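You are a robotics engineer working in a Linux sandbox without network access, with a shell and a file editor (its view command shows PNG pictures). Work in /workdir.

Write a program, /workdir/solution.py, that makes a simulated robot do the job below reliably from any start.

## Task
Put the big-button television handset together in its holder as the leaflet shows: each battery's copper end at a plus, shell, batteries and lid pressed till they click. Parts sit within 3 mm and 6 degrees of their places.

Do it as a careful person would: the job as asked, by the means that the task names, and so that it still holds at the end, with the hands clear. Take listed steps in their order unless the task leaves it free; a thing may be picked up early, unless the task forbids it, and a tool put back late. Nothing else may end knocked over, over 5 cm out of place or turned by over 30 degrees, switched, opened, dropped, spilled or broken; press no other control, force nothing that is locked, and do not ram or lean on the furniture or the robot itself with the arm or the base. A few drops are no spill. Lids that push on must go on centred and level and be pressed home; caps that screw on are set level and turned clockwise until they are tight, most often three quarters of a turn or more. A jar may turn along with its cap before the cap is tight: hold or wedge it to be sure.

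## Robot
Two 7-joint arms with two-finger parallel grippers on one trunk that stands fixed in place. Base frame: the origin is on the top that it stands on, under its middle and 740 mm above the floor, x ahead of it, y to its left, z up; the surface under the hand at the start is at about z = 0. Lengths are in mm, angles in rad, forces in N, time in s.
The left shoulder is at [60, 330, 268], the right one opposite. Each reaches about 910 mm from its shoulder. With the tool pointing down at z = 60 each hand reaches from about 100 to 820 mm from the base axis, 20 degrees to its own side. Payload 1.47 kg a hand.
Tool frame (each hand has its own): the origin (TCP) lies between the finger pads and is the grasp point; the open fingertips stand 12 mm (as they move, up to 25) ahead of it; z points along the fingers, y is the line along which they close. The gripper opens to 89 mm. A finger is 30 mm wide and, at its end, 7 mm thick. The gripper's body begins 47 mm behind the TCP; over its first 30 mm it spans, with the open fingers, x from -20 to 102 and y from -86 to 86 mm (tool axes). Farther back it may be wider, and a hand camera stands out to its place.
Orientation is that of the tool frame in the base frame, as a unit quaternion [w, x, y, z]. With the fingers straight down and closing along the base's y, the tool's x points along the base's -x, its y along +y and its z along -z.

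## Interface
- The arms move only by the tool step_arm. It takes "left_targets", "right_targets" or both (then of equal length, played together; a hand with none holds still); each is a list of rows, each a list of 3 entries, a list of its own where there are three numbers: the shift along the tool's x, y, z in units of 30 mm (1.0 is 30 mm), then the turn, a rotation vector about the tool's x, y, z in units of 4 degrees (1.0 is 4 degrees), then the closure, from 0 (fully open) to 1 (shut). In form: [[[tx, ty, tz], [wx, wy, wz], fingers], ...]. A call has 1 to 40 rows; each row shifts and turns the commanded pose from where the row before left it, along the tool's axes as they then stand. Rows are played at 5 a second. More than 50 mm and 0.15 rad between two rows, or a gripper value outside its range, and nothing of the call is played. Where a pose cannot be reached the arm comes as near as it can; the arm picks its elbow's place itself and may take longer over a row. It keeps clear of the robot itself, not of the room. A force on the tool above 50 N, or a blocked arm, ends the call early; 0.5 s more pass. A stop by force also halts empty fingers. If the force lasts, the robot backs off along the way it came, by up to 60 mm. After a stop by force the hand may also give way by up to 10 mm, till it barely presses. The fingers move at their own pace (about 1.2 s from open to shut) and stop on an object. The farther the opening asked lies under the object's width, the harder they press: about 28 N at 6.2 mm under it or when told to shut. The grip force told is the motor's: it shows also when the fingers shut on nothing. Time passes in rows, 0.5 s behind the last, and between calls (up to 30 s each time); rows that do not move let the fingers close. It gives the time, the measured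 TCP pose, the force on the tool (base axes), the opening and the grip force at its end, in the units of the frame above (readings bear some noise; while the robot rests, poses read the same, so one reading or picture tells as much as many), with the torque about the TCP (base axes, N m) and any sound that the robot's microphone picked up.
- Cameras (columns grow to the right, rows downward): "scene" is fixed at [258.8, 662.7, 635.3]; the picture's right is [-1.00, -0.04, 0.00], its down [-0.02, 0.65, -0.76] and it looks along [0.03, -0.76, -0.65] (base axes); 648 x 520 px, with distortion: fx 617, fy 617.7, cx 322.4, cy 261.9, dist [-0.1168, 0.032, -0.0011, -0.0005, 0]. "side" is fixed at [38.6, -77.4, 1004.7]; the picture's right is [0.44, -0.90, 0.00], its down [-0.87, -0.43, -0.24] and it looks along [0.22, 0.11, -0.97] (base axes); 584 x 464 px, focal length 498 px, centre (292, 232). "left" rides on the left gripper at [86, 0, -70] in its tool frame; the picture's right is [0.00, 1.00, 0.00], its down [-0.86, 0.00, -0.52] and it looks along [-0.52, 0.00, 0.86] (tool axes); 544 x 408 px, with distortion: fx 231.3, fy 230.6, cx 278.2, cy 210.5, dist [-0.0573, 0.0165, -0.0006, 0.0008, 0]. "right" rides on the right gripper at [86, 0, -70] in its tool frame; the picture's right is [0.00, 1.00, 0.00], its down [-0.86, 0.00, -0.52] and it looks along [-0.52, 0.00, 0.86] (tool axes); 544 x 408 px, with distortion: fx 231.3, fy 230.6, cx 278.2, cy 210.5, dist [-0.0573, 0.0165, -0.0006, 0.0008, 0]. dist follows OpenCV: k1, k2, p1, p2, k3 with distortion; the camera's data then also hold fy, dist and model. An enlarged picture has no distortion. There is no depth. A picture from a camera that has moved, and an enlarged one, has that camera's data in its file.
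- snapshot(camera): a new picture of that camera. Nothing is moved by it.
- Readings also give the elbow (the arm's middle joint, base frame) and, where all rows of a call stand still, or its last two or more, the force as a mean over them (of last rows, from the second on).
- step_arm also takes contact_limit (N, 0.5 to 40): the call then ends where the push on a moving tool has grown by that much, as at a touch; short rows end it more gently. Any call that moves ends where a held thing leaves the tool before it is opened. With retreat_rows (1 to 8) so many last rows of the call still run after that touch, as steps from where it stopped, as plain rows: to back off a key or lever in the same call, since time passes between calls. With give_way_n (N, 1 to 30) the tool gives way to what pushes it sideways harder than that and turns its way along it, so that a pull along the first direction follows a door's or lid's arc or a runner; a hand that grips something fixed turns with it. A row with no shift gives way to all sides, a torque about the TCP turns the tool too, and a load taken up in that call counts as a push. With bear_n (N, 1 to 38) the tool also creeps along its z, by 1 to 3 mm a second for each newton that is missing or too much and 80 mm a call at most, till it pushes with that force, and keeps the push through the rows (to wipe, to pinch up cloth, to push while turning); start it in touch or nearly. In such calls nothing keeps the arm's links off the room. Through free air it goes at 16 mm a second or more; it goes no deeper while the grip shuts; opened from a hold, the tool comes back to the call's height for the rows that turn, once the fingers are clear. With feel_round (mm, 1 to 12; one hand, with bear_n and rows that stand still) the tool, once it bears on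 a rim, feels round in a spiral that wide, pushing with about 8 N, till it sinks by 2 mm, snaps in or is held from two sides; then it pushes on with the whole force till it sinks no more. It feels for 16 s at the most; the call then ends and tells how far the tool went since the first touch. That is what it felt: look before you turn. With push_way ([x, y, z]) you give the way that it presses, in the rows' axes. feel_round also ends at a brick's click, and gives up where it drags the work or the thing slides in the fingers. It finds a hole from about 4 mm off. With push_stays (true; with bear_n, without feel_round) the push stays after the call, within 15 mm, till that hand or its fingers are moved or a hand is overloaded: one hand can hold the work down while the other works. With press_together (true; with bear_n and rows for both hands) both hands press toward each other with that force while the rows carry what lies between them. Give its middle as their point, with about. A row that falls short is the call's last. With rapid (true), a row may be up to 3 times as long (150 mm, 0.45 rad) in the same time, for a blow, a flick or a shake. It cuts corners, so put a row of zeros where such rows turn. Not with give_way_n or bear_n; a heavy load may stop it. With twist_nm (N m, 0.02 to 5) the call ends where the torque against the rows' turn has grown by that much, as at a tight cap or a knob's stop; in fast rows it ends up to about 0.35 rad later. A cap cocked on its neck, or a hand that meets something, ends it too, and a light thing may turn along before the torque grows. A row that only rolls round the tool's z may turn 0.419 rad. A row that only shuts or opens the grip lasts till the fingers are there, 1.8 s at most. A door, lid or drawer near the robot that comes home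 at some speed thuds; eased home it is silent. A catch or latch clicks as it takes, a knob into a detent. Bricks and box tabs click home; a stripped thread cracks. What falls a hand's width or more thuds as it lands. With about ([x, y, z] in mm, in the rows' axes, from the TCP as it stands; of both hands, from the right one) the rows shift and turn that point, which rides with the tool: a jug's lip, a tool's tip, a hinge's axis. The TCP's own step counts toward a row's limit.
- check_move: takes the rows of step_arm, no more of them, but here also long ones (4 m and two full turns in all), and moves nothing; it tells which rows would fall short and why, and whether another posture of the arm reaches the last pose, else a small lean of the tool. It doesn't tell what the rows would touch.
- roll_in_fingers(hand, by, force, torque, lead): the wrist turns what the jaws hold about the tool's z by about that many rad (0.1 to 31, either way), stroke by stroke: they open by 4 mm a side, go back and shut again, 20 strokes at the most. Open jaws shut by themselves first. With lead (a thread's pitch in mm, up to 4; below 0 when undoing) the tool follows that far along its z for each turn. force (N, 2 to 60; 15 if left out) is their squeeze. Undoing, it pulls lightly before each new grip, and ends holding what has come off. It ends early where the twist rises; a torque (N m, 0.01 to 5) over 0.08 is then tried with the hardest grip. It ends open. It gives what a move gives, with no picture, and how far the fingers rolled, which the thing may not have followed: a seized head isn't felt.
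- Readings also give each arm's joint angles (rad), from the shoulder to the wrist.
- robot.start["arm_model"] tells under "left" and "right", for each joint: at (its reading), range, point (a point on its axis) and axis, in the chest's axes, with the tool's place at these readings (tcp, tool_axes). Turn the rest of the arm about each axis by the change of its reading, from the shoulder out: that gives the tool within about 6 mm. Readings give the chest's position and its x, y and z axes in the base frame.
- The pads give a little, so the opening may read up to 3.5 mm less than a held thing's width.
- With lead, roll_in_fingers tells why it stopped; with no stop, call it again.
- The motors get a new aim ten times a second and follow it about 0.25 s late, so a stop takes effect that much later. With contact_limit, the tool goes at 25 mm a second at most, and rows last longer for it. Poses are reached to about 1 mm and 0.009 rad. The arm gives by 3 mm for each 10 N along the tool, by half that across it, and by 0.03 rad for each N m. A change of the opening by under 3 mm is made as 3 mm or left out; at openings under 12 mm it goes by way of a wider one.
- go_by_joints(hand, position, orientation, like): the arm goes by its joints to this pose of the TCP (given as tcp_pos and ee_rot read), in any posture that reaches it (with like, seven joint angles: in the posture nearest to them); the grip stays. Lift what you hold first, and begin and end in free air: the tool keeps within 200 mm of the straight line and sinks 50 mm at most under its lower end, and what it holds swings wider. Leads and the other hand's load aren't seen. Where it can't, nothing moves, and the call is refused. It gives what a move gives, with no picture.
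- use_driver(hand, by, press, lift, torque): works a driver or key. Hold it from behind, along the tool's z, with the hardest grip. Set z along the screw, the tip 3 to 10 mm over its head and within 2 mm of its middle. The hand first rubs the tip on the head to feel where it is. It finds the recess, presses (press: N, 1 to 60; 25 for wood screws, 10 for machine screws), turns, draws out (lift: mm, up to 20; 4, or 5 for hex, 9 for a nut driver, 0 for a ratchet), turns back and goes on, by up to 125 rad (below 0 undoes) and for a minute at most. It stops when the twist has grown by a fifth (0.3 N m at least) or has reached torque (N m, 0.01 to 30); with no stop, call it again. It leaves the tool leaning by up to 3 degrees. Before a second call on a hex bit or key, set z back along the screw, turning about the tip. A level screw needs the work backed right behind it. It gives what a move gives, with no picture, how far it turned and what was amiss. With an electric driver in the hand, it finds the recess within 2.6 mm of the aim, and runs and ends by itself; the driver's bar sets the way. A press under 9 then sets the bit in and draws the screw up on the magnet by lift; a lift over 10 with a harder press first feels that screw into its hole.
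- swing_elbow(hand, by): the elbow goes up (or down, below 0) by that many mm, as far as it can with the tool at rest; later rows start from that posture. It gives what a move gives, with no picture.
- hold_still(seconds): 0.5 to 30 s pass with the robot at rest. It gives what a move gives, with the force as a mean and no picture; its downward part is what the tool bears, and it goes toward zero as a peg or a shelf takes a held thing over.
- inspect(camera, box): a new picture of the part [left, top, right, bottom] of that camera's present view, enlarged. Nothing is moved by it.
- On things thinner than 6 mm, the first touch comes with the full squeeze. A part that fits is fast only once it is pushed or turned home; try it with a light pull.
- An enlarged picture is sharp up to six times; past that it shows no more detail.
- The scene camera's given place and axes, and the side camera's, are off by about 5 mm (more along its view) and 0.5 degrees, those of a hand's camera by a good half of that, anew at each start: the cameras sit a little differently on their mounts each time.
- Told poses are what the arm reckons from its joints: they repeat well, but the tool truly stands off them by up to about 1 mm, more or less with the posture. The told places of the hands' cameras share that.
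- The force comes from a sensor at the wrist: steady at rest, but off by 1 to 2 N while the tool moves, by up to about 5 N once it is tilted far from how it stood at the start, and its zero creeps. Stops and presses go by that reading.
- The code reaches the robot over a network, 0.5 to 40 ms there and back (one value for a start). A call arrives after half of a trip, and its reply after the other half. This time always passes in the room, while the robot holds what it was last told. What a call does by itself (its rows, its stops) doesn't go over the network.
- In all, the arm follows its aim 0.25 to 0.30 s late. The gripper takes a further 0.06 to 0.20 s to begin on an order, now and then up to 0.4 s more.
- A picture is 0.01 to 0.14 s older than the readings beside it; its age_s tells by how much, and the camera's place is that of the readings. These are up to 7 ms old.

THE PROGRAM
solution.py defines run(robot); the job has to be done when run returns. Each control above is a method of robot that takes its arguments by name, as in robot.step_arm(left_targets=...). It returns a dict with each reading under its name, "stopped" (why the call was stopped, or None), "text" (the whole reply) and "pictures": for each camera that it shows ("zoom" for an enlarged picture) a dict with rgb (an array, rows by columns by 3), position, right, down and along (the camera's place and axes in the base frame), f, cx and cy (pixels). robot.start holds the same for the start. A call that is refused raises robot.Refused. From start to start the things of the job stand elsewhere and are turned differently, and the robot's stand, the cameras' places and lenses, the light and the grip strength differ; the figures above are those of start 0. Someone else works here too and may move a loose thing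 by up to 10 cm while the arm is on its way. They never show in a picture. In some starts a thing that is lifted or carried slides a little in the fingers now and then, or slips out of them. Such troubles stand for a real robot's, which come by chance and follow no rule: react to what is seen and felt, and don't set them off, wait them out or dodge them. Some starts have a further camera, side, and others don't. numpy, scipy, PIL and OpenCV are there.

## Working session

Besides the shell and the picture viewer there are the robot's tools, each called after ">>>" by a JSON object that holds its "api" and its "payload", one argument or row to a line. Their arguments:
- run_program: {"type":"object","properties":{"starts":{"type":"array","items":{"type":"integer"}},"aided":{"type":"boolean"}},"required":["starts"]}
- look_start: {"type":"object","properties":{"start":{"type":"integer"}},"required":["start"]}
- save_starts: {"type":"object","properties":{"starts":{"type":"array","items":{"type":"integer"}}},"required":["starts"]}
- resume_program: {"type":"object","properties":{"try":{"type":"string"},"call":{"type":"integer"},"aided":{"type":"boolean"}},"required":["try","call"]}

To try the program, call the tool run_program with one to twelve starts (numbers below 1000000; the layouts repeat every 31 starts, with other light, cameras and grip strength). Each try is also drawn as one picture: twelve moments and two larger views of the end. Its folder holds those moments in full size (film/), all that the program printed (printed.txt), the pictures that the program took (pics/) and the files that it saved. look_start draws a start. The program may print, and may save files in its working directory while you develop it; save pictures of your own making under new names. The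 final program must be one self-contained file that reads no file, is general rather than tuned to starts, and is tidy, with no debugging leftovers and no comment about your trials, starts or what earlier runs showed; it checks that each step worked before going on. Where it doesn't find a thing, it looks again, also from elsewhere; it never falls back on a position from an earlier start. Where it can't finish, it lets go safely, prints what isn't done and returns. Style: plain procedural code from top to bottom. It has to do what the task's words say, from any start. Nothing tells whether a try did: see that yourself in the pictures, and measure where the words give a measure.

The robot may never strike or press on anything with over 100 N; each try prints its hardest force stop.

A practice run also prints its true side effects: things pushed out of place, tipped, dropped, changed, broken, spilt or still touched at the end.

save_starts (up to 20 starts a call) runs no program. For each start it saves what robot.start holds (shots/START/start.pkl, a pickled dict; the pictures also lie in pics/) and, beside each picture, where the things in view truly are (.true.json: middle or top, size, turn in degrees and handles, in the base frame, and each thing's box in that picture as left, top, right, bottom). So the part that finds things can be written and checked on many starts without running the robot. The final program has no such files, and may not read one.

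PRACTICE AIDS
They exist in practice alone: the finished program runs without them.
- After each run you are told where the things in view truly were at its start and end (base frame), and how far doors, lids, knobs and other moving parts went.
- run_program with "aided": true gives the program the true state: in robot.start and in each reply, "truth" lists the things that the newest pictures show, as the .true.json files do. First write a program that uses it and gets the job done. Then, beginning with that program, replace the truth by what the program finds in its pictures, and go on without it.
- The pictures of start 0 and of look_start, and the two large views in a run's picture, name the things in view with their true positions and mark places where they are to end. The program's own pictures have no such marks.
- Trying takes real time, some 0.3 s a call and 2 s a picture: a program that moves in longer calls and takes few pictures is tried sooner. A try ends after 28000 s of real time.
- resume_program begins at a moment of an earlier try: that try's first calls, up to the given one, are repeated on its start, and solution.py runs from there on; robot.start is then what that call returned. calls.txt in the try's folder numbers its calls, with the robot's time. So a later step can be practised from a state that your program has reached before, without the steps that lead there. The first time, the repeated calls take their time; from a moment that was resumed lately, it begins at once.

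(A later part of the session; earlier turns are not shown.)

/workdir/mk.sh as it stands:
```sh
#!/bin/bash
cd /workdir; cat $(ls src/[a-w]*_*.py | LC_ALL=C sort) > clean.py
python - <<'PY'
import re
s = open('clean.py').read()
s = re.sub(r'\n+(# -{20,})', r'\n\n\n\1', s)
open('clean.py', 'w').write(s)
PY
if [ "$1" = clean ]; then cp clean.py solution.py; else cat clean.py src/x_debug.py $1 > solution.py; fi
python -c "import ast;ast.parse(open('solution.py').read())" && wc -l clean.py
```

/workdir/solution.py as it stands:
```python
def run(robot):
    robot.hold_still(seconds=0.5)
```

View /workdir/v/a.png

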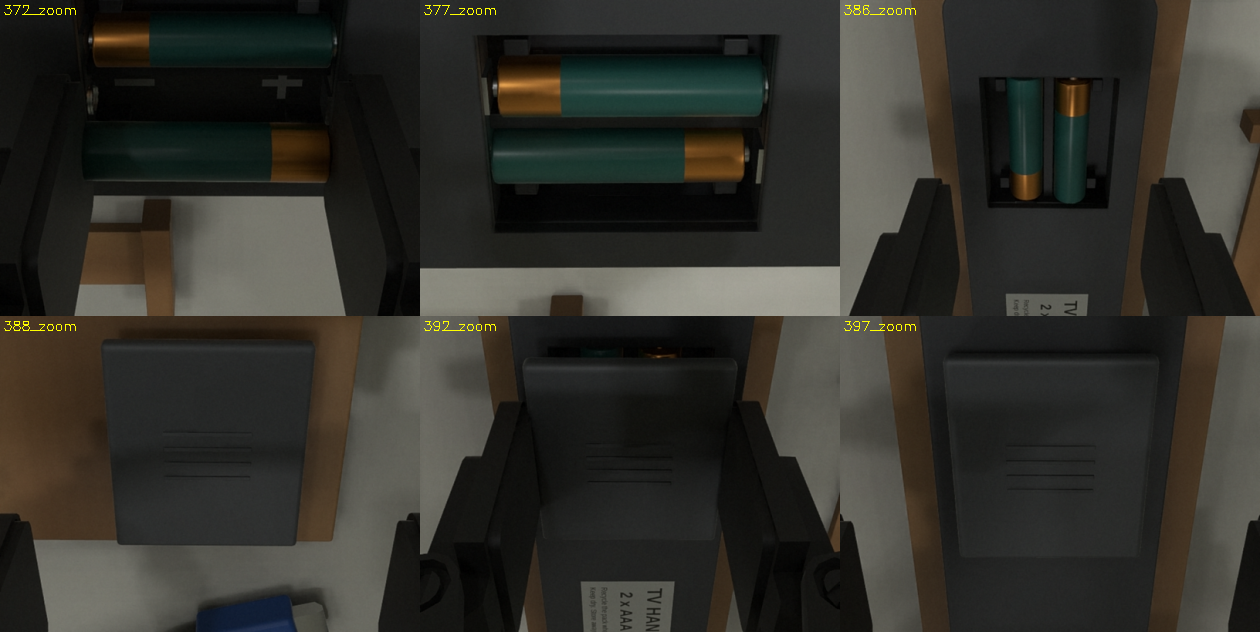

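```bash
cd /workdir && ./mk.sh clean && cmp solution.py final_080.py && echo same
```

```text
1328 clean.py
same
```

>>> {"api": "run_program", "payload": {
  "starts": [196,197,198,199,200,201,202,203,204,205],
  "aided": false
}}

```text
start 196: the program ran to its end; ended at 466 s after 354 calls; force stops 0; side effects: none; picture: runs/084_start196/film.png
truly, at the start (base frame, mm): round button middle [346.0, 118.0, 8.0], turned -113.0 degrees; rocker button middle [222.0, 160.0, 8.0], turned -161.0 degrees; rocker button middle [434.0, 254.0, 8.0], turned 134.0 degrees; big round button middle [288.0, 128.0, 8.0], turned -87.0 degrees; square button middle [443.0, 201.0, 8.0], turned 90.0 degrees; square button middle [287.0, 86.0, 8.0], turned 41.0 degrees; square button middle [343.0, 260.0, 8.0], turned -17.0 degrees; square button middle [370.0, 162.0, 8.0], turned 175.0 degrees; circuit board middle [449.0, -56.0, 17.0], turned -95.0 degrees; handset back shell middle [216.0, -51.0, 10.0], turned -63.0 degrees; copper-ended battery middle [263.0, -238.0, 13.0], turned -96.0 degrees; copper-ended battery middle [312.0, -180.0, 5.0], turned -166.0 degrees; battery lid middle [372.0, -249.0, 18.0], turned -96.0 degrees; handset leaflet middle [609.0, -55.0, 133.0], turned -90.0 degrees; router middle [574.0, -338.0, 80.0], turned -90.0 degrees; battery rest middle [322.0, -244.0, 9.0], turned -96.0 degrees
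truly, at the end (base frame, mm): round button middle [367.0, -112.0, 19.0], turned -92.0 degrees; rocker button middle [368.0, -79.0, 19.0], turned -90.0 degrees; rocker button middle [343.0, -79.0, 19.0], turned 90.0 degrees; big round button middle [355.0, -41.0, 19.0], turned -93.0 degrees; square button middle [368.0, -9.0, 19.0], turned 90.0 degrees; square button middle [343.0, -9.0, 19.0], turned 0.0 degrees; square button middle [368.0, 19.0, 19.0], turned -92.0 degrees; square button middle [343.0, 19.0, 19.0], turned -180.0 degrees; circuit board middle [355.0, -39.0, 32.0], turned -90.0 degrees; handset back shell middle [356.0, -39.0, 33.0], turned -90.0 degrees; copper-ended battery middle [349.0, 10.0, 37.0], turned -91.0 degrees; copper-ended battery middle [363.0, 10.0, 37.0], turned 90.0 degrees; battery lid middle [356.0, 10.0, 43.0], turned -90.0 degrees; network plug middle [410.0, -523.0, 7.0], turned -90.0 degrees; video lead middle [294.0, -405.0, 3.0]
The handset is put together.

start 197: the program ran to its end; ended at 514 s after 373 calls; force stops 0; side effects: none; picture: runs/084_start197/film.png
truly, at the start (base frame, mm): round button middle [368.0, 218.0, 8.0], turned 91.0 degrees; rocker button middle [240.0, 249.0, 8.0], turned 108.0 degrees; rocker button middle [434.0, 286.0, 8.0], turned 23.0 degrees; big round button middle [267.0, 187.0, 8.0], turned -65.0 degrees; square button middle [439.0, 219.0, 8.0], turned 68.0 degrees; square button middle [333.0, 205.0, 8.0], turned -25.0 degrees; square button middle [207.0, 178.0, 8.0], turned 85.0 degrees; square button middle [351.0, 146.0, 8.0], turned 57.0 degrees; circuit board middle [409.0, 38.0, 17.0], turned -95.0 degrees; handset back shell middle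 [160.0, 40.0, 10.0], turned -68.0 degrees; copper-ended battery middle [174.0, -127.0, 5.0], turned 167.0 degrees; copper-ended battery middle [290.0, -175.0, 13.0], turned -90.0 degrees; battery lid middle [355.0, -175.0, 18.0], turned -90.0 degrees; handset leaflet middle [572.0, -4.0, 133.0], turned -90.0 degrees; ribbed rest middle [409.0, 38.0, 6.0], turned -95.0 degrees; handset front shell middle [305.0, 10.0, 24.0], turned -90.0 degrees
truly, at the end (base frame, mm): round button middle [316.0, -64.0, 19.0], turned 90.0 degrees; rocker button middle [318.0, -31.0, 19.0], turned 90.0 degrees; rocker button middle [293.0, -31.0, 19.0], turned 90.0 degrees; big round button middle [306.0, 7.0, 19.0], turned -90.0 degrees; square button middle [318.0, 39.0, 19.0], turned 90.0 degrees; square button middle [293.0, 39.0, 19.0], turned -90.0 degrees; square button middle [318.0, 68.0, 19.0], turned 90.0 degrees; square button middle [293.0, 67.0, 19.0], turned 0.0 degrees; circuit board middle [306.0, 9.0, 32.0], turned -90.0 degrees; handset back shell middle [306.0, 9.0, 33.0], turned -90.0 degrees; copper-ended battery middle [299.0, 58.0, 37.0], turned -90.0 degrees; copper-ended battery middle [313.0, 58.0, 37.0], turned 90.0 degrees; battery lid middle [306.0, 58.0, 43.0], turned -90.0 degrees; network plug middle [360.0, -473.0, 7.0], turned -90.0 degrees
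The handset is put together.

start 198: the program ran to its end; ended at 517 s after 345 calls; force stops 0; side effects: none; picture: runs/084_start198/film.png
truly, at the start (base frame, mm): round button middle [300.0, 325.0, 8.0], turned 81.0 degrees; rocker button middle [412.0, 204.0, 8.0], turned -167.0 degrees; rocker button middle [195.0, 433.0, 8.0], turned -100.0 degrees; big round button middle [384.0, 302.0, 8.0], turned 17.0 degrees; square button middle [211.0, 367.0, 8.0], turned -85.0 degrees; square button middle [501.0, 387.0, 8.0], turned -108.0 degrees; square button middle [258.0, 269.0, 8.0], turned -164.0 degrees; square button middle [420.0, 359.0, 8.0], turned 19.0 degrees; circuit board middle [315.0, 540.0, 17.0], turned 48.0 degrees; handset back shell middle [619.0, 450.0, 10.0], turned -177.0 degrees; copper-ended battery middle [624.0, 673.0, 5.0], turned -165.0 degrees; copper-ended battery middle [513.0, 657.0, 13.0], turned 63.0 degrees; battery lid middle [456.0, 687.0, 18.0], turned 63.0 degrees; handset leaflet middle [210.0, 670.0, 133.0], turned 45.0 degrees; ribbed rest middle [315.0, 540.0, 6.0], turned 48.0 degrees; handset front shell middle [414.0, 492.0, 24.0], turned 45.0 degrees
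truly, at the end (base frame, mm): round button middle [459.0, 551.0, 19.0], turned 138.0 degrees; rocker button middle [434.0, 529.0, 19.0], turned -135.0 degrees; rocker button middle [452.0, 511.0, 19.0], turned -135.0 degrees; big round button middle [416.0, 493.0, 19.0], turned 46.0 degrees; square button middle [385.0, 479.0, 19.0], turned -45.0 degrees; square button middle [402.0, 462.0, 19.0], turned -135.0 degrees; square button middle [365.0, 460.0, 19.0], turned -135.0 degrees; square button middle [382.0, 442.0, 19.0], turned 45.0 degrees; circuit board middle [414.0, 492.0, 32.0], turned 45.0 degrees; handset back shell middle [414.0, 492.0, 33.0], turned 45.0 degrees; copper-ended battery middle [385.0, 452.0, 37.0], turned 46.0 degrees; copper-ended battery middle [375.0, 462.0, 37.0], turned -135.0 degrees; battery lid middle [380.0, 457.0, 43.0], turned 45.0 degrees
The handset is put together.

start 199: the program ran to its end; ended at 451 s after 354 calls; force stops 0; side effects: none; picture: runs/084_start199/film.png
truly, at the start (base frame, mm): round button middle [358.0, -30.0, 8.0], turned 176.0 degrees; rocker button middle [240.0, 79.0, 8.0], turned 117.0 degrees; rocker button middle [385.0, 157.0, 8.0], turned -17.0 degrees; big round button middle [187.0, 9.0, 8.0], turned 60.0 degrees; square button middle [390.0, 80.0, 8.0], turned -127.0 degrees; square button middle [186.0, 91.0, 8.0], turned -156.0 degrees; square button middle [382.0, 43.0, 8.0], turned -69.0 degrees; square button middle [280.0, 102.0, 8.0], turned -113.0 degrees; circuit board middle [410.0, -90.0, 17.0], turned -90.0 degrees; handset back shell middle [97.0, -148.0, 10.0], turned -27.0 degrees; copper-ended battery middle [247.0, -346.0, 13.0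], turned -14.0 degrees; copper-ended battery middle [235.0, -228.0, 5.0], turned 39.0 degrees; battery lid middle [352.0, -297.0, 18.0], turned -82.0 degrees; router middle [524.0, -388.0, 80.0], turned -90.0 degrees; handset leaflet middle [552.0, -42.0, 133.0], turned -89.0 degrees; disc player middle [524.0, -512.0, 43.0], turned -90.0 degrees
truly, at the end (base frame, mm): round button middle [316.0, -163.0, 19.0], turned 180.0 degrees; rocker button middle [318.0, -130.0, 19.0], turned 90.0 degrees; rocker button middle [293.0, -130.0, 19.0], turned -90.0 degrees; big round button middle [306.0, -92.0, 19.0], turned -1.0 degrees; square button middle [318.0, -60.0, 19.0], turned -90.0 degrees; square button middle [293.0, -60.0, 19.0], turned -179.0 degrees; square button middle [318.0, -32.0, 19.0], turned -90.0 degrees; square button middle [293.0, -32.0, 19.0], turned -90.0 degrees; circuit board middle [306.0, -90.0, 32.0], turned -90.0 degrees; handset back shell middle [306.0, -90.0, 33.0], turned -90.0 degrees; copper-ended battery middle [313.0, -41.0, 37.0], turned 90.0 degrees; copper-ended battery middle [298.0, -41.0, 37.0], turned -90.0 degrees; battery lid middle [306.0, -40.0, 44.0], turned -90.0 degrees; network plug middle [360.0, -573.0, 7.0], turned -90.0 degrees; video lead middle [244.0, -455.0, 3.0]; video plug middle [358.0, -507.0, 6.0], turned -90.0 degrees
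The handset is put together.

start 200: the program ran to its end; ended at 803 s after 537 calls; force stops 0; side effects: none; picture: runs/084_start200/film.png
truly, at the start (base frame, mm): round button middle [339.0, 78.0, 8.0], turned -100.0 degrees; rocker button middle [73.0, -13.0, 8.0], turned 102.0 degrees; rocker button middle [378.0, 99.0, 8.0], turned 108.0 degrees; big round button middle [282.0, 107.0, 8.0], turned -55.0 degrees; square button middle [519.0, 143.0, 8.0], turned 141.0 degrees; square button middle [228.0, -56.0, 8.0], turned 175.0 degrees; square button middle [172.0, 63.0, 8.0], turned -81.0 degrees; square button middle [402.0, 40.0, 8.0], turned -172.0 degrees; circuit board middle [419.0, -149.0, 17.0], turned -90.0 degrees; handset back shell middle [69.0, -108.0, 10.0], turned 4.0 degrees; copper-ended battery middle [201.0, -258.0, 13.0], turned 61.0 degrees; copper-ended battery middle [176.0, -343.0, 5.0], turned -27.0 degrees; battery lid middle [332.0, -259.0, 18.0], turned -83.0 degrees; router middle [524.0, -388.0, 80.0], turned -90.0 degrees; battery rest middle [282.0, -265.0, 9.0], turned -83.0 degrees; handset leaflet middle [570.0, -110.0, 133.0], turned -94.0 degrees
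truly, at the end (base frame, mm): round button middle [317.0, -162.0, 19.0], turned -91.0 degrees; rocker button middle [318.0, -129.0, 19.0], turned 90.0 degrees; rocker button middle [293.0, -129.0, 19.0], turned 90.0 degrees; big round button middle [306.0, -91.0, 19.0], turned -91.0 degrees; square button middle [318.0, -59.0, 19.0], turned 89.0 degrees; square button middle [293.0, -59.0, 19.0], turned -180.0 degrees; square button middle [318.0, -31.0, 19.0], turned -90.0 degrees; square button middle [293.0, -31.0, 19.0], turned -180.0 degrees; circuit board middle [306.0, -89.0, 32.0], turned -90.0 degrees; handset back shell middle [306.0, -89.0, 33.0], turned -90.0 degrees; copper-ended battery middle [298.0, -40.0, 37.0], turned -90.0 degrees; copper-ended battery middle [313.0, -40.0, 37.0], turned 90.0 degrees; battery lid middle [306.0, -40.0, 44.0], turned -90.0 degrees; network plug middle [360.0, -573.0, 7.0], turned -90.0 degrees; video lead middle [244.0, -455.0, 3.0]; video plug middle [358.0, -507.0, 6.0], turned -90.0 degrees
The handset is put together.

start 201: the program ran to its end; ended at 578 s after 446 calls; force stops 0; side effects: none; picture: runs/084_start201/film.png
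truly, at the start (base frame, mm): round button middle [453.0, 211.0, 8.0], turned -82.0 degrees; rocker button middle [281.0, 255.0, 8.0], turned 1.0 degrees; rocker button middle [408.0, 272.0, 8.0], turned 21.0 degrees; big round button middle [353.0, 216.0, 8.0], turned -88.0 degrees; square button middle [473.0, 305.0, 8.0], turned -155.0 degrees; square button middle [218.0, 141.0, 8.0], turned 144.0 degrees; square button middle [252.0, 183.0, 8.0], turned 11.0 degrees; square button middle [394.0, 216.0, 8.0], turned -154.0 degrees; circuit board middle [460.0, 60.0, 17.0], turned -90.0 degrees; handset back shell middle [171.0, -66.0, 10.0], turned -82.0 degrees; copper-ended battery middle [255.0, -56.0, 5.0], turned -119.0 degrees; copper-ended battery middle [362.0, -188.0, 5.0], turned -88.0 degrees; battery lid middle [426.0, -114.0, 18.0], turned -89.0 degrees; handset leaflet middle [601.0, 143.0, 133.0], turned -89.0 degrees; handset front shell middle [355.0, 60.0, 24.0], turned -90.0 degrees; battery rest middle [376.0, -115.0, 9.0], turned -89.0 degrees
truly, at the end (base frame, mm): round button middle [366.0, -13.0, 19.0], turned -92.0 degrees; rocker button middle [368.0, 20.0, 19.0], turned -90.0 degrees; rocker button middle [343.0, 20.0, 19.0], turned 90.0 degrees; big round button middle [355.0, 58.0, 19.0], turned -88.0 degrees; square button middle [368.0, 90.0, 19.0], turned -180.0 degrees; square button middle [343.0, 90.0, 19.0], turned 180.0 degrees; square button middle [368.0, 118.0, 19.0], turned 0.0 degrees; square button middle [343.0, 118.0, 19.0], turned -180.0 degrees; circuit board middle [356.0, 61.0, 32.0], turned -90.0 degrees; handset back shell middle [356.0, 60.0, 33.0], turned -89.0 degrees; copper-ended battery middle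 [362.0, 109.0, 37.0], turned 91.0 degrees; copper-ended battery middle [348.0, 109.0, 37.0], turned -89.0 degrees; battery lid middle [355.0, 109.0, 44.0], turned -89.0 degrees
The handset is put together.

start 202: the program ran to its end; ended at 411 s after 326 calls; force stops 0; side effects: none; picture: runs/084_start202/film.png
truly, at the start (base frame, mm): round button middle [458.0, 206.0, 8.0], turned -96.0 degrees; rocker button middle [212.0, 255.0, 8.0], turned 118.0 degrees; rocker button middle [449.0, 375.0, 8.0], turned -12.0 degrees; big round button middle [343.0, 259.0, 8.0], turned -73.0 degrees; square button middle [453.0, 285.0, 8.0], turned -159.0 degrees; square button middle [287.0, 237.0, 8.0], turned 150.0 degrees; square button middle [294.0, 275.0, 8.0], turned -137.0 degrees; square button middle [348.0, 203.0, 8.0], turned -72.0 degrees; circuit board middle [460.0, 57.0, 17.0], turned -91.0 degrees; handset back shell middle [214.0, 70.0, 10.0], turned 99.0 degrees; copper-ended battery middle [288.0, -35.0, 5.0], turned -99.0 degrees; copper-ended battery middle [331.0, -123.0, 13.0], turned -88.0 degrees; battery lid middle [395.0, -120.0, 18.0], turned -88.0 degrees; handset leaflet middle [607.0, 114.0, 133.0], turned -92.0 degrees; router middle [574.0, -238.0, 80.0], turned -90.0 degrees; ribbed rest middle [460.0, 57.0, 6.0], turned -91.0 degrees
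truly, at the end (base frame, mm): round button middle [367.0, -13.0, 19.0], turned -89.0 degrees; rocker button middle [368.0, 20.0, 19.0], turned 90.0 degrees; rocker button middle [343.0, 20.0, 19.0], turned -90.0 degrees; big round button middle [355.0, 58.0, 19.0], turned -89.0 degrees; square button middle [368.0, 90.0, 19.0], turned 180.0 degrees; square button middle [343.0, 90.0, 19.0], turned 90.0 degrees; square button middle [368.0, 118.0, 19.0], turned 180.0 degrees; square button middle [343.0, 118.0, 19.0], turned -90.0 degrees; circuit board middle [355.0, 59.0, 32.0], turned -90.0 degrees; handset back shell middle [356.0, 59.0, 33.0], turned -90.0 degrees; copper-ended battery middle [349.0, 108.0, 37.0], turned -90.0 degrees; copper-ended battery middle [363.0, 108.0, 37.0], turned 90.0 degrees; battery lid middle [356.0, 108.0, 43.0], turned -90.0 degrees
The handset is put together.

start 203: the program ran to its end; ended at 378 s after 283 calls; force stops 0; side effects: none; picture: runs/084_start203/film.png
truly, at the start (base frame, mm): round button middle [526.0, -213.0, 8.0], turned 22.0 degrees; rocker button middle [353.0, -247.0, 8.0], turned -101.0 degrees; rocker button middle [435.0, -68.0, 8.0], turned -83.0 degrees; big round button middle [431.0, -232.0, 8.0], turned -40.0 degrees; square button middle [432.0, -144.0, 8.0], turned -3.0 degrees; square button middle [426.0, -302.0, 8.0], turned -175.0 degrees; square button middle [324.0, -182.0, 8.0], turned -128.0 degrees; square button middle [548.0, -181.0, 8.0], turned -31.0 degrees; circuit board middle [638.0, -288.0, 17.0], turned -48.0 degrees; handset back shell middle [438.0, -461.0, 10.0], turned 162.0 degrees; copper-ended battery middle [590.0, -513.0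, 5.0], turned -134.0 degrees; copper-ended battery middle [695.0, -521.0, 13.0], turned -32.0 degrees; battery lid middle [729.0, -466.0, 18.0], turned -32.0 degrees; handset front shell middle [562.0, -343.0, 24.0], turned -45.0 degrees; handset leaflet middle [712.0, -135.0, 133.0], turned -47.0 degrees; ribbed rest middle [638.0, -288.0, 6.0], turned -48.0 degrees
truly, at the end (base frame, mm): round button middle [623.0, -387.0, 19.0], turned 45.0 degrees; rocker button middle [600.0, -362.0, 19.0], turned -45.0 degrees; rocker button middle [583.0, -380.0, 19.0], turned -45.0 degrees; big round button middle [564.0, -345.0, 19.0], turned -45.0 degrees; square button middle [550.0, -313.0, 19.0], turned -45.0 degrees; square button middle [533.0, -331.0, 19.0], turned -135.0 degrees; square button middle [531.0, -293.0, 19.0], turned -135.0 degrees; square button middle [513.0, -311.0, 19.0], turned -45.0 degrees; circuit board middle [563.0, -343.0, 32.0], turned -45.0 degrees; handset back shell middle [563.0, -343.0, 33.0], turned -45.0 degrees; copper-ended battery middle [523.0, -313.0, 37.0], turned -44.0 degrees; copper-ended battery middle [533.0, -303.0, 37.0], turned 135.0 degrees; battery lid middle [529.0, -308.0, 44.0], turned -45.0 degrees
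The handset is put together.

start 204: the program ran to its end; ended at 428 s after 337 calls; force stops 0; side effects: none; picture: runs/084_start204/film.png
truly, at the start (base frame, mm): round button middle [458.0, 24.0, 8.0], turned 145.0 degrees; rocker button middle [290.0, 85.0, 8.0], turned -89.0 degrees; rocker button middle [378.0, 91.0, 8.0], turned -83.0 degrees; big round button middle [287.0, 13.0, 8.0], turned -101.0 degrees; square button middle [435.0, 76.0, 8.0], turned 51.0 degrees; square button middle [155.0, -41.0, 8.0], turned 2.0 degrees; square button middle [324.0, 100.0, 8.0], turned 63.0 degrees; square button middle [391.0, 9.0, 8.0], turned -107.0 degrees; circuit board middle [452.0, -142.0, 17.0], turned -97.0 degrees; handset back shell middle [157.0, -139.0, 10.0], turned 14.0 degrees; copper-ended battery middle [235.0, -300.0, 13.0], turned 103.0 degrees; copper-ended battery middle [273.0, -418.0, 5.0], turned 104.0 degrees; battery lid middle [330.0, -321.0, 18.0], turned -90.0 degrees; handset front shell middle [355.0, -140.0, 24.0], turned -90.0 degrees; battery rest middle [280.0, -321.0, 9.0], turned -90.0 degrees; handset leaflet middle [625.0, -111.0, 133.0], turned -92.0 degrees
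truly, at the end (base frame, mm): round button middle [366.0, -213.0, 19.0], turned 89.0 degrees; rocker button middle [343.0, -180.0, 19.0], turned -90.0 degrees; rocker button middle [368.0, -180.0, 19.0], turned -90.0 degrees; big round button middle [355.0, -142.0, 19.0], turned -91.0 degrees; square button middle [368.0, -110.0, 19.0], turned 0.0 degrees; square button middle [342.0, -110.0, 19.0], turned 0.0 degrees; square button middle [368.0, -82.0, 19.0], turned 0.0 degrees; square button middle [343.0, -82.0, 19.0], turned -90.0 degrees; circuit board middle [355.0, -139.0, 32.0], turned -90.0 degrees; handset back shell middle [355.0, -139.0, 33.0], turned -90.0 degrees; copper-ended battery middle [362.0, -90.0, 37.0], turned 90.0 degrees; copper-ended battery middle [348.0, -90.0, 37.0], turned -90.0 degrees; battery lid middle [355.0, -90.0, 43.0], turned -90.0 degrees; video lead middle [294.0, -505.0, 3.0]; network plug middle [410.0, -623.0, 7.0], turned -90.0 degrees; video plug middle [408.0, -557.0, 6.0], turned -90.0 degrees
The handset is put together.

start 205: the program ran to its end; ended at 414 s after 315 calls; force stops 0; side effects: none; picture: runs/084_start205/film.png
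truly, at the start (base frame, mm): round button middle [388.0, 195.0, 8.0], turned -53.0 degrees; rocker button middle [150.0, 103.0, 8.0], turned 3.0 degrees; rocker button middle [389.0, 262.0, 8.0], turned -43.0 degrees; big round button middle [247.0, 79.0, 8.0], turned 121.0 degrees; square button middle [483.0, 163.0, 8.0], turned -81.0 degrees; square button middle [270.0, 159.0, 8.0], turned -160.0 degrees; square button middle [430.0, 144.0, 8.0], turned 132.0 degrees; square button middle [358.0, 114.0, 8.0], turned -68.0 degrees; circuit board middle [463.0, 11.0, 17.0], turned -96.0 degrees; handset back shell middle [175.0, -55.0, 10.0], turned 29.0 degrees; copper-ended battery middle [397.0, -307.0, 5.0], turned -39.0 degrees; copper-ended battery middle [232.0, -218.0, 13.0], turned -87.0 degrees; battery lid middle [297.0, -215.0, 18.0], turned -87.0 degrees; handset leaflet middle [617.0, -36.0, 133.0], turned -90.0 degrees; handset front shell middle [355.0, -40.0, 24.0], turned -90.0 degrees; ribbed rest middle [463.0, 11.0, 6.0], turned -96.0 degrees
truly, at the end (base frame, mm): round button middle [366.0, -112.0, 19.0], turned -89.0 degrees; rocker button middle [368.0, -80.0, 19.0], turned -90.0 degrees; rocker button middle [343.0, -80.0, 19.0], turned -90.0 degrees; big round button middle [356.0, -42.0, 19.0], turned 91.0 degrees; square button middle [368.0, -9.0, 19.0], turned -90.0 degrees; square button middle [343.0, -9.0, 19.0], turned -180.0 degrees; square button middle [368.0, 19.0, 19.0], turned 90.0 degrees; square button middle [343.0, 19.0, 19.0], turned -88.0 degrees; circuit board middle [355.0, -39.0, 32.0], turned -90.0 degrees; handset back shell middle [356.0, -39.0, 33.0], turned -90.0 degrees; copper-ended battery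 middle [363.0, 10.0, 37.0], turned 90.0 degrees; copper-ended battery middle [348.0, 10.0, 37.0], turned -90.0 degrees; battery lid middle [356.0, 10.0, 44.0], turned -90.0 degrees; network plug middle [410.0, -523.0, 7.0], turned -90.0 degrees; video lead middle [294.0, -405.0, 3.0]
The handset is put together.
```

>>> {"api": "run_program", "payload": {
  "starts": [206,207,208,209,210,211,212,213,214],
  "aided": false
}}

```text
start 206: the program ran to its end; ended at 373 s after 300 calls; force stops 0; side effects: none; picture: runs/085_start206/film.png
truly, at the start (base frame, mm): round button middle [432.0, 130.0, 8.0], turned 17.0 degrees; rocker button middle [245.0, 164.0, 8.0], turned 102.0 degrees; rocker button middle [498.0, 138.0, 8.0], turned -121.0 degrees; big round button middle [282.0, 77.0, 8.0], turned -107.0 degrees; square button middle [419.0, 216.0, 8.0], turned -130.0 degrees; square button middle [279.0, -87.0, 8.0], turned -62.0 degrees; square button middle [329.0, 119.0, 8.0], turned -115.0 degrees; square button middle [388.0, 119.0, 8.0], turned -54.0 degrees; circuit board middle [453.0, -4.0, 17.0], turned -83.0 degrees; handset back shell middle [136.0, 49.0, 10.0], turned 64.0 degrees; copper-ended battery middle [284.0, -177.0, 5.0], turned -137.0 degrees; copper-ended battery middle [348.0, -275.0, 13.0], turned -88.0 degrees; battery lid middle [413.0, -272.0, 18.0], turned -88.0 degrees; handset leaflet middle [630.0, -38.0, 133.0], turned -90.0 degrees; router middle [574.0, -338.0, 80.0], turned -90.0 degrees; handset front shell middle [355.0, -40.0, 24.0], turned -90.0 degrees
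truly, at the end (base frame, mm): round button middle [367.0, -112.0, 19.0], turned 1.0 degrees; rocker button middle [368.0, -79.0, 19.0], turned 90.0 degrees; rocker button middle [343.0, -79.0, 19.0], turned -90.0 degrees; big round button middle [356.0, -41.0, 19.0], turned -89.0 degrees; square button middle [368.0, -9.0, 19.0], turned -180.0 degrees; square button middle [343.0, -9.0, 19.0], turned -90.0 degrees; square button middle [368.0, 19.0, 19.0], turned -90.0 degrees; square button middle [343.0, 19.0, 19.0], turned -90.0 degrees; circuit board middle [355.0, -39.0, 32.0], turned -90.0 degrees; handset back shell middle [356.0, -39.0, 33.0], turned -90.0 degrees; copper-ended battery middle [348.0, 10.0, 37.0], turned -90.0 degrees; copper-ended battery middle [363.0, 10.0, 37.0], turned 90.0 degrees; battery lid middle [356.0, 10.0, 43.0], turned -90.0 degrees; network plug middle [410.0, -523.0, 7.0], turned -90.0 degrees; video lead middle [294.0, -405.0, 3.0]; video plug middle [408.0, -457.0, 6.0], turned -90.0 degrees
The handset is put together.

start 207: the program ran to its end; ended at 468 s after 351 calls; force stops 0; side effects: none; picture: runs/085_start207/film.png
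truly, at the start (base frame, mm): round button middle [454.0, -21.0, 8.0], turned -100.0 degrees; rocker button middle [266.0, 64.0, 8.0], turned 147.0 degrees; rocker button middle [404.0, 89.0, 8.0], turned -94.0 degrees; big round button middle [214.0, -81.0, 8.0], turned -115.0 degrees; square button middle [424.0, 141.0, 8.0], turned -21.0 degrees; square button middle [302.0, -18.0, 8.0], turned 80.0 degrees; square button middle [318.0, 127.0, 8.0], turned 105.0 degrees; square button middle [393.0, 44.0, 8.0], turned 27.0 degrees; circuit board middle [443.0, -169.0, 17.0], turned -90.0 degrees; handset back shell middle [135.0, -149.0, 10.0], turned -3.0 degrees; copper-ended battery middle [220.0, -331.0, 5.0], turned 61.0 degrees; copper-ended battery middle [335.0, -288.0, 13.0], turned 156.0 degrees; battery lid middle [405.0, -325.0, 18.0], turned -90.0 degrees; battery rest middle [355.0, -325.0, 9.0], turned -90.0 degrees; router middle [574.0, -438.0, 80.0], turned -90.0 degrees; video plug middle [408.0, -453.0, 6.0], turned -90.0 degrees
truly, at the end (base frame, mm): round button middle [367.0, -212.0, 19.0], turned -82.0 degrees; rocker button middle [343.0, -179.0, 19.0], turned 91.0 degrees; rocker button middle [368.0, -179.0, 19.0], turned -90.0 degrees; big round button middle [356.0, -141.0, 19.0], turned -177.0 degrees; square button middle [368.0, -109.0, 19.0], turned 1.0 degrees; square button middle [343.0, -109.0, 19.0], turned 90.0 degrees; square button middle [368.0, -81.0, 19.0], turned 90.0 degrees; square button middle [342.0, -81.0, 19.0], turned 0.0 degrees; circuit board middle [355.0, -139.0, 32.0], turned -90.0 degrees; handset back shell middle [355.0, -139.0, 33.0], turned -90.0 degrees; copper-ended battery middle [362.0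, -90.0, 37.0], turned 90.0 degrees; copper-ended battery middle [348.0, -90.0, 37.0], turned -90.0 degrees; battery lid middle [355.0, -90.0, 43.0], turned -90.0 degrees; video lead middle [294.0, -505.0, 3.0]; network plug middle [410.0, -623.0, 7.0], turned -90.0 degrees; video plug middle [408.0, -557.0, 6.0], turned -90.0 degrees
The handset is put together.

start 208: the program ran to its end; ended at 425 s after 341 calls; force stops 0; side effects: none; picture: runs/085_start208/film.png
truly, at the start (base frame, mm): round button middle [573.0, -196.0, 8.0], turned 111.0 degrees; rocker button middle [402.0, -174.0, 8.0], turned 77.0 degrees; rocker button middle [472.0, -197.0, 8.0], turned 162.0 degrees; big round button middle [449.0, -286.0, 8.0], turned 46.0 degrees; square button middle [525.0, -154.0, 8.0], turned -2.0 degrees; square button middle [373.0, -340.0, 8.0], turned -51.0 degrees; square button middle [367.0, -221.0, 8.0], turned -139.0 degrees; square button middle [544.0, -232.0, 8.0], turned 42.0 degrees; circuit board middle [668.0, -300.0, 17.0], turned -48.0 degrees; handset back shell middle [459.0, -531.0, 10.0], turned -36.0 degrees; copper-ended battery middle [613.0, -609.0, 13.0], turned -50.0 degrees; copper-ended battery middle [687.0, -620.0, 5.0], turned 41.0 degrees; battery lid middle [697.0, -538.0, 18.0], turned -50.0 degrees; handset front shell middle [598.0, -378.0, 24.0], turned -45.0 degrees; handset leaflet middle [763.0, -170.0, 133.0], turned -44.0 degrees; battery rest middle [658.0, -570.0, 9.0], turned -50.0 degrees
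truly, at the end (base frame, mm): round button middle [658.0, -422.0, 19.0], turned 121.0 degrees; rocker button middle [617.0, -415.0, 19.0], turned -45.0 degrees; rocker button middle [635.0, -398.0, 19.0], turned 135.0 degrees; big round button middle [599.0, -379.0, 19.0], turned 42.0 degrees; square button middle [586.0, -348.0, 19.0], turned -45.0 degrees; square button middle [568.0, -366.0, 19.0], turned -45.0 degrees; square button middle [566.0, -329.0, 19.0], turned -135.0 degrees; square button middle [548.0, -346.0, 19.0], turned 45.0 degrees; circuit board middle [598.0, -378.0, 32.0], turned -45.0 degrees; handset back shell middle [598.0, -378.0, 33.0], turned -45.0 degrees; copper-ended battery middle [569.0, -339.0, 37.0], turned 135.0 degrees; copper-ended battery middle [559.0, -349.0, 37.0], turned -45.0 degrees; battery lid middle [564.0, -344.0, 43.0], turned -45.0 degrees
The handset is put together.

start 209: the program ran to its end; ended at 347 s after 271 calls; force stops 0; side effects: none; picture: runs/085_start209/film.png
truly, at the start (base frame, mm): round button middle [513.0, -188.0, 8.0], turned 78.0 degrees; rocker button middle [305.0, -398.0, 8.0], turned 174.0 degrees; rocker button middle [488.0, -109.0, 8.0], turned -38.0 degrees; big round button middle [373.0, -303.0, 8.0], turned -65.0 degrees; square button middle [355.0, -161.0, 8.0], turned 94.0 degrees; square button middle [361.0, -357.0, 8.0], turned -175.0 degrees; square button middle [318.0, -312.0, 8.0], turned -2.0 degrees; square button middle [446.0, -181.0, 8.0], turned -32.0 degrees; circuit board middle [651.0, -276.0, 17.0], turned -47.0 degrees; handset back shell middle [420.0, -479.0, 10.0], turned -156.0 degrees; copper-ended battery middle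 [560.0, -654.0, 5.0], turned 128.0 degrees; copper-ended battery middle [745.0, -541.0, 5.0], turned 141.0 degrees; battery lid middle [717.0, -445.0, 18.0], turned -49.0 degrees; handset front shell middle [562.0, -343.0, 24.0], turned -45.0 degrees; handset leaflet middle [767.0, -189.0, 133.0], turned -44.0 degrees; ribbed rest middle [651.0, -276.0, 6.0], turned -47.0 degrees
truly, at the end (base frame, mm): round button middle [622.0, -387.0, 19.0], turned 48.0 degrees; rocker button middle [600.0, -363.0, 19.0], turned 135.0 degrees; rocker button middle [583.0, -380.0, 19.0], turned -45.0 degrees; big round button middle [565.0, -345.0, 19.0], turned -45.0 degrees; square button middle [551.0, -313.0, 19.0], turned 45.0 degrees; square button middle [533.0, -331.0, 19.0], turned -135.0 degrees; square button middle [531.0, -293.0, 19.0], turned -45.0 degrees; square button middle [513.0, -311.0, 19.0], turned -45.0 degrees; circuit board middle [563.0, -343.0, 32.0], turned -45.0 degrees; handset back shell middle [563.0, -343.0, 33.0], turned -45.0 degrees; copper-ended battery middle [533.0, -303.0, 37.0], turned 136.0 degrees; copper-ended battery middle [523.0, -313.0, 37.0], turned -45.0 degrees; battery lid middle [528.0, -308.0, 44.0], turned -45.0 degrees
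The handset is put together.

start 210: the program ran to its end; ended at 440 s after 339 calls; force stops 0; side effects: none; picture: runs/085_start210/film.png
truly, at the start (base frame, mm): round button middle [448.0, 125.0, 8.0], turned -17.0 degrees; rocker button middle [111.0, 97.0, 8.0], turned 115.0 degrees; rocker button middle [448.0, 201.0, 8.0], turned -112.0 degrees; big round button middle [281.0, 139.0, 8.0], turned -20.0 degrees; square button middle [310.0, 219.0, 8.0], turned 141.0 degrees; square button middle [277.0, -37.0, 8.0], turned 21.0 degrees; square button middle [377.0, 218.0, 8.0], turned -66.0 degrees; square button middle [398.0, 137.0, 8.0], turned -89.0 degrees; circuit board middle [447.0, -19.0, 17.0], turned -94.0 degrees; handset back shell middle [192.0, 10.0, 10.0], turned 101.0 degrees; copper-ended battery middle [235.0, -179.0, 10.0], turned 22.0 degrees; copper-ended battery middle [194.0, -286.0, 5.0], turned 34.0 degrees; battery lid middle [379.0, -214.0, 18.0], turned -94.0 degrees; handset front shell middle [355.0, -40.0, 24.0], turned -90.0 degrees; battery rest middle [329.0, -211.0, 9.0], turned -94.0 degrees; handset leaflet middle [609.0, -61.0, 133.0], turned -87.0 degrees
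truly, at the end (base frame, mm): round button middle [365.0, -112.0, 19.0], turned 2.0 degrees; rocker button middle [367.0, -79.0, 19.0], turned 90.0 degrees; rocker button middle [342.0, -79.0, 19.0], turned -90.0 degrees; big round button middle [355.0, -42.0, 19.0], turned 1.0 degrees; square button middle [367.0, -9.0, 19.0], turned 90.0 degrees; square button middle [342.0, -10.0, 19.0], turned -1.0 degrees; square button middle [367.0, 18.0, 19.0], turned -90.0 degrees; square button middle [342.0, 19.0, 19.0], turned -91.0 degrees; circuit board middle [355.0, -39.0, 32.0], turned -90.0 degrees; handset back shell middle [355.0, -39.0, 33.0], turned -90.0 degrees; copper-ended battery middle [362.0, 10.0, 37.0], turned 91.0 degrees; copper-ended battery middle [348.0, 10.0, 37.0], turned -90.0 degrees; battery lid middle [355.0, 10.0, 44.0], turned -90.0 degrees; network plug middle [410.0, -523.0, 7.0], turned -90.0 degrees; video lead middle [294.0, -405.0, 3.0]
The handset is put together.

start 211: the program ran to its end; ended at 414 s after 330 calls; force stops 0; side effects: none; picture: runs/085_start211/film.png
truly, at the start (base frame, mm): round button middle [444.0, 104.0, 8.0], turned -113.0 degrees; rocker button middle [122.0, 183.0, 8.0], turned 1.0 degrees; rocker button middle [374.0, 172.0, 8.0], turned -13.0 degrees; big round button middle [325.0, 127.0, 8.0], turned -170.0 degrees; square button middle [432.0, 142.0, 8.0], turned 76.0 degrees; square button middle [254.0, 158.0, 8.0], turned -115.0 degrees; square button middle [365.0, 213.0, 8.0], turned -109.0 degrees; square button middle [380.0, 117.0, 8.0], turned 121.0 degrees; circuit board middle [453.0, -29.0, 17.0], turned -91.0 degrees; handset back shell middle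 [181.0, -35.0, 10.0], turned -100.0 degrees; copper-ended battery middle [145.0, -236.0, 5.0], turned 80.0 degrees; copper-ended battery middle [246.0, -321.0, 5.0], turned 130.0 degrees; battery lid middle [362.0, -222.0, 18.0], turned -92.0 degrees; handset front shell middle [355.0, -40.0, 24.0], turned -90.0 degrees; battery rest middle [312.0, -221.0, 9.0], turned -92.0 degrees; handset leaflet middle [615.0, -55.0, 133.0], turned -93.0 degrees
truly, at the end (base frame, mm): round button middle [367.0, -113.0, 19.0], turned -89.0 degrees; rocker button middle [368.0, -80.0, 19.0], turned -90.0 degrees; big round button middle [355.0, -42.0, 19.0], turned 179.0 degrees; square button middle [368.0, -10.0, 19.0], turned 90.0 degrees; square button middle [343.0, -10.0, 19.0], turned 180.0 degrees; square button middle [368.0, 18.0, 19.0], turned -90.0 degrees; square button middle [343.0, 18.0, 19.0], turned 90.0 degrees; circuit board middle [355.0, -40.0, 32.0], turned -90.0 degrees; handset back shell middle [356.0, -39.0, 33.0], turned -90.0 degrees; copper-ended battery middle [363.0, 10.0, 37.0], turned 90.0 degrees; copper-ended battery middle [349.0, 10.0, 37.0], turned -91.0 degrees; battery lid middle [356.0, 10.0, 43.0], turned -90.0 degrees; network plug middle [410.0, -523.0, 7.0], turned -90.0 degrees; video lead middle [293.0, -405.0, 3.0]
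The handset is put together.

start 212: the program ran to its end; ended at 410 s after 328 calls; force stops 0; side effects: none; picture: runs/085_start212/film.png
truly, at the start (base frame, mm): round button middle [402.0, 153.0, 8.0], turned 38.0 degrees; rocker button middle [167.0, 239.0, 8.0], turned -95.0 degrees; rocker button middle [327.0, 254.0, 8.0], turned -82.0 degrees; big round button middle [204.0, 100.0, 8.0], turned -124.0 degrees; square button middle [448.0, 249.0, 8.0], turned -33.0 degrees; square button middle [108.0, 128.0, 8.0], turned -53.0 degrees; square button middle [250.0, 203.0, 8.0], turned -8.0 degrees; square button middle [326.0, 198.0, 8.0], turned -122.0 degrees; circuit board middle [409.0, 6.0, 17.0], turned -89.0 degrees; handset back shell middle [125.0, -56.0, 10.0], turned -98.0 degrees; copper-ended battery middle [211.0, -236.0, 5.0], turned 133.0 degrees; copper-ended battery middle [340.0, -163.0, 13.0], turned -80.0 degrees; battery lid middle [389.0, -162.0, 18.0], turned -82.0 degrees; handset leaflet middle [569.0, 6.0, 133.0], turned -88.0 degrees; router middle [524.0, -288.0, 80.0], turned -90.0 degrees; battery rest middle [340.0, -168.0, 9.0], turned -82.0 degrees
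truly, at the end (base frame, mm): round button middle [316.0, -63.0, 19.0], turned -2.0 degrees; rocker button middle [318.0, -31.0, 19.0], turned -90.0 degrees; rocker button middle [293.0, -30.0, 19.0], turned -91.0 degrees; big round button middle [306.0, 7.0, 19.0], turned -90.0 degrees; square button middle [318.0, 39.0, 19.0], turned 0.0 degrees; square button middle [293.0, 40.0, 19.0], turned -90.0 degrees; square button middle [318.0, 67.0, 19.0], turned 0.0 degrees; square button middle [293.0, 68.0, 19.0], turned -178.0 degrees; circuit board middle [306.0, 10.0, 32.0], turned -90.0 degrees; handset back shell middle [306.0, 10.0, 33.0], turned -90.0 degrees; copper-ended battery middle [298.0, 59.0, 37.0], turned -90.0 degrees; copper-ended battery middle [313.0, 59.0, 37.0], turned 90.0 degrees; battery lid middle [306.0, 59.0, 43.0], turned -90.0 degrees; network plug middle [360.0, -473.0, 7.0], turned -90.0 degrees
The handset is put together.

start 213: the program ran to its end; ended at 396 s after 301 calls; force stops 0; side effects: none; picture: runs/085_start213/film.png
truly, at the start (base frame, mm): round button middle [441.0, 127.0, 8.0], turned -25.0 degrees; rocker button middle [144.0, 117.0, 8.0], turned -87.0 degrees; rocker button middle [395.0, 111.0, 8.0], turned 55.0 degrees; big round button middle [340.0, 110.0, 8.0], turned -72.0 degrees; square button middle [380.0, 201.0, 8.0], turned 133.0 degrees; square button middle [240.0, 107.0, 8.0], turned 15.0 degrees; square button middle [241.0, 177.0, 8.0], turned 25.0 degrees; square button middle [445.0, 83.0, 8.0], turned 107.0 degrees; circuit board middle [459.0, -57.0, 17.0], turned -89.0 degrees; handset back shell middle [173.0, -47.0, 10.0], turned -149.0 degrees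; copper-ended battery middle [247.0, -154.0, 5.0], turned 37.0 degrees; copper-ended battery middle [446.0, -285.0, 5.0], turned 178.0 degrees; battery lid middle [359.0, -220.0, 18.0], turned -91.0 degrees; battery rest middle [309.0, -219.0, 9.0], turned -91.0 degrees; handset front shell middle [355.0, -40.0, 24.0], turned -90.0 degrees; ribbed rest middle [459.0, -57.0, 6.0], turned -89.0 degrees
truly, at the end (base frame, mm): round button middle [367.0, -113.0, 19.0], turned -1.0 degrees; rocker button middle [343.0, -80.0, 19.0], turned -90.0 degrees; rocker button middle [368.0, -80.0, 19.0], turned 90.0 degrees; big round button middle [356.0, -42.0, 19.0], turned -90.0 degrees; square button middle [368.0, -9.0, 19.0], turned 90.0 degrees; square button middle [343.0, -10.0, 19.0], turned -1.0 degrees; square button middle [368.0, 18.0, 19.0], turned 0.0 degrees; square button middle [343.0, 18.0, 19.0], turned 92.0 degrees; circuit board middle [355.0, -40.0, 32.0], turned -90.0 degrees; handset back shell middle [356.0, -39.0, 33.0], turned -90.0 degrees; copper-ended battery middle [349.0, 10.0, 37.0], turned -90.0 degrees; copper-ended battery middle [363.0, 10.0, 37.0], turned 90.0 degrees; battery lid middle [356.0, 10.0, 43.0], turned -90.0 degrees; network plug middle [410.0, -523.0, 7.0], turned -90.0 degrees; video lead middle [293.0, -405.0, 3.0]
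The handset is put together.

start 214: the program ran to its end; ended at 354 s after 291 calls; force stops 0; side effects: none; picture: runs/085_start214/film.png
truly, at the start (base frame, mm): round button middle [410.0, 189.0, 8.0], turned -91.0 degrees; rocker button middle [237.0, 173.0, 8.0], turned 32.0 degrees; rocker button middle [450.0, 93.0, 8.0], turned 32.0 degrees; big round button middle [280.0, 98.0, 8.0], turned -116.0 degrees; square button middle [457.0, 155.0, 8.0], turned 117.0 degrees; square button middle [130.0, 109.0, 8.0], turned 18.0 degrees; square button middle [424.0, 224.0, 8.0], turned -91.0 degrees; square button middle [385.0, 128.0, 8.0], turned -42.0 degrees; circuit board middle [445.0, -65.0, 17.0], turned -90.0 degrees; handset back shell middle [159.0, -18.0, 10.0], turned 56.0 degrees; copper-ended battery middle [256.0, -213.0, 13.0], turned -93.0 degrees; copper-ended battery middle [414.0, -292.0, 5.0], turned -140.0 degrees; battery lid middle [365.0, -218.0, 18.0], turned -93.0 degrees; handset front shell middle [355.0, -40.0, 24.0], turned -90.0 degrees; handset leaflet middle [613.0, -44.0, 133.0], turned -93.0 degrees; battery rest middle [315.0, -216.0, 9.0], turned -93.0 degrees
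truly, at the end (base frame, mm): round button middle [367.0, -112.0, 19.0], turned -91.0 degrees; rocker button middle [368.0, -80.0, 19.0], turned 90.0 degrees; rocker button middle [343.0, -79.0, 19.0], turned 90.0 degrees; big round button middle [356.0, -41.0, 19.0], turned -91.0 degrees; square button middle [368.0, -9.0, 19.0], turned 90.0 degrees; square button middle [343.0, -9.0, 19.0], turned 0.0 degrees; square button middle [368.0, 18.0, 19.0], turned -91.0 degrees; square button middle [343.0, 18.0, 19.0], turned -92.0 degrees; circuit board middle [356.0, -39.0, 32.0], turned -90.0 degrees; handset back shell middle [355.0, -39.0, 33.0], turned -90.0 degrees; copper-ended battery middle [348.0, 10.0, 37.0], turned -90.0 degrees; copper-ended battery middle [362.0, 10.0, 37.0], turned 90.0 degrees; battery lid middle [355.0, 10.0, 43.0], turned -90.0 degrees; network plug middle [410.0, -523.0, 7.0], turned -90.0 degrees; video lead middle [293.0, -405.0, 3.0]
The handset is put together.
```

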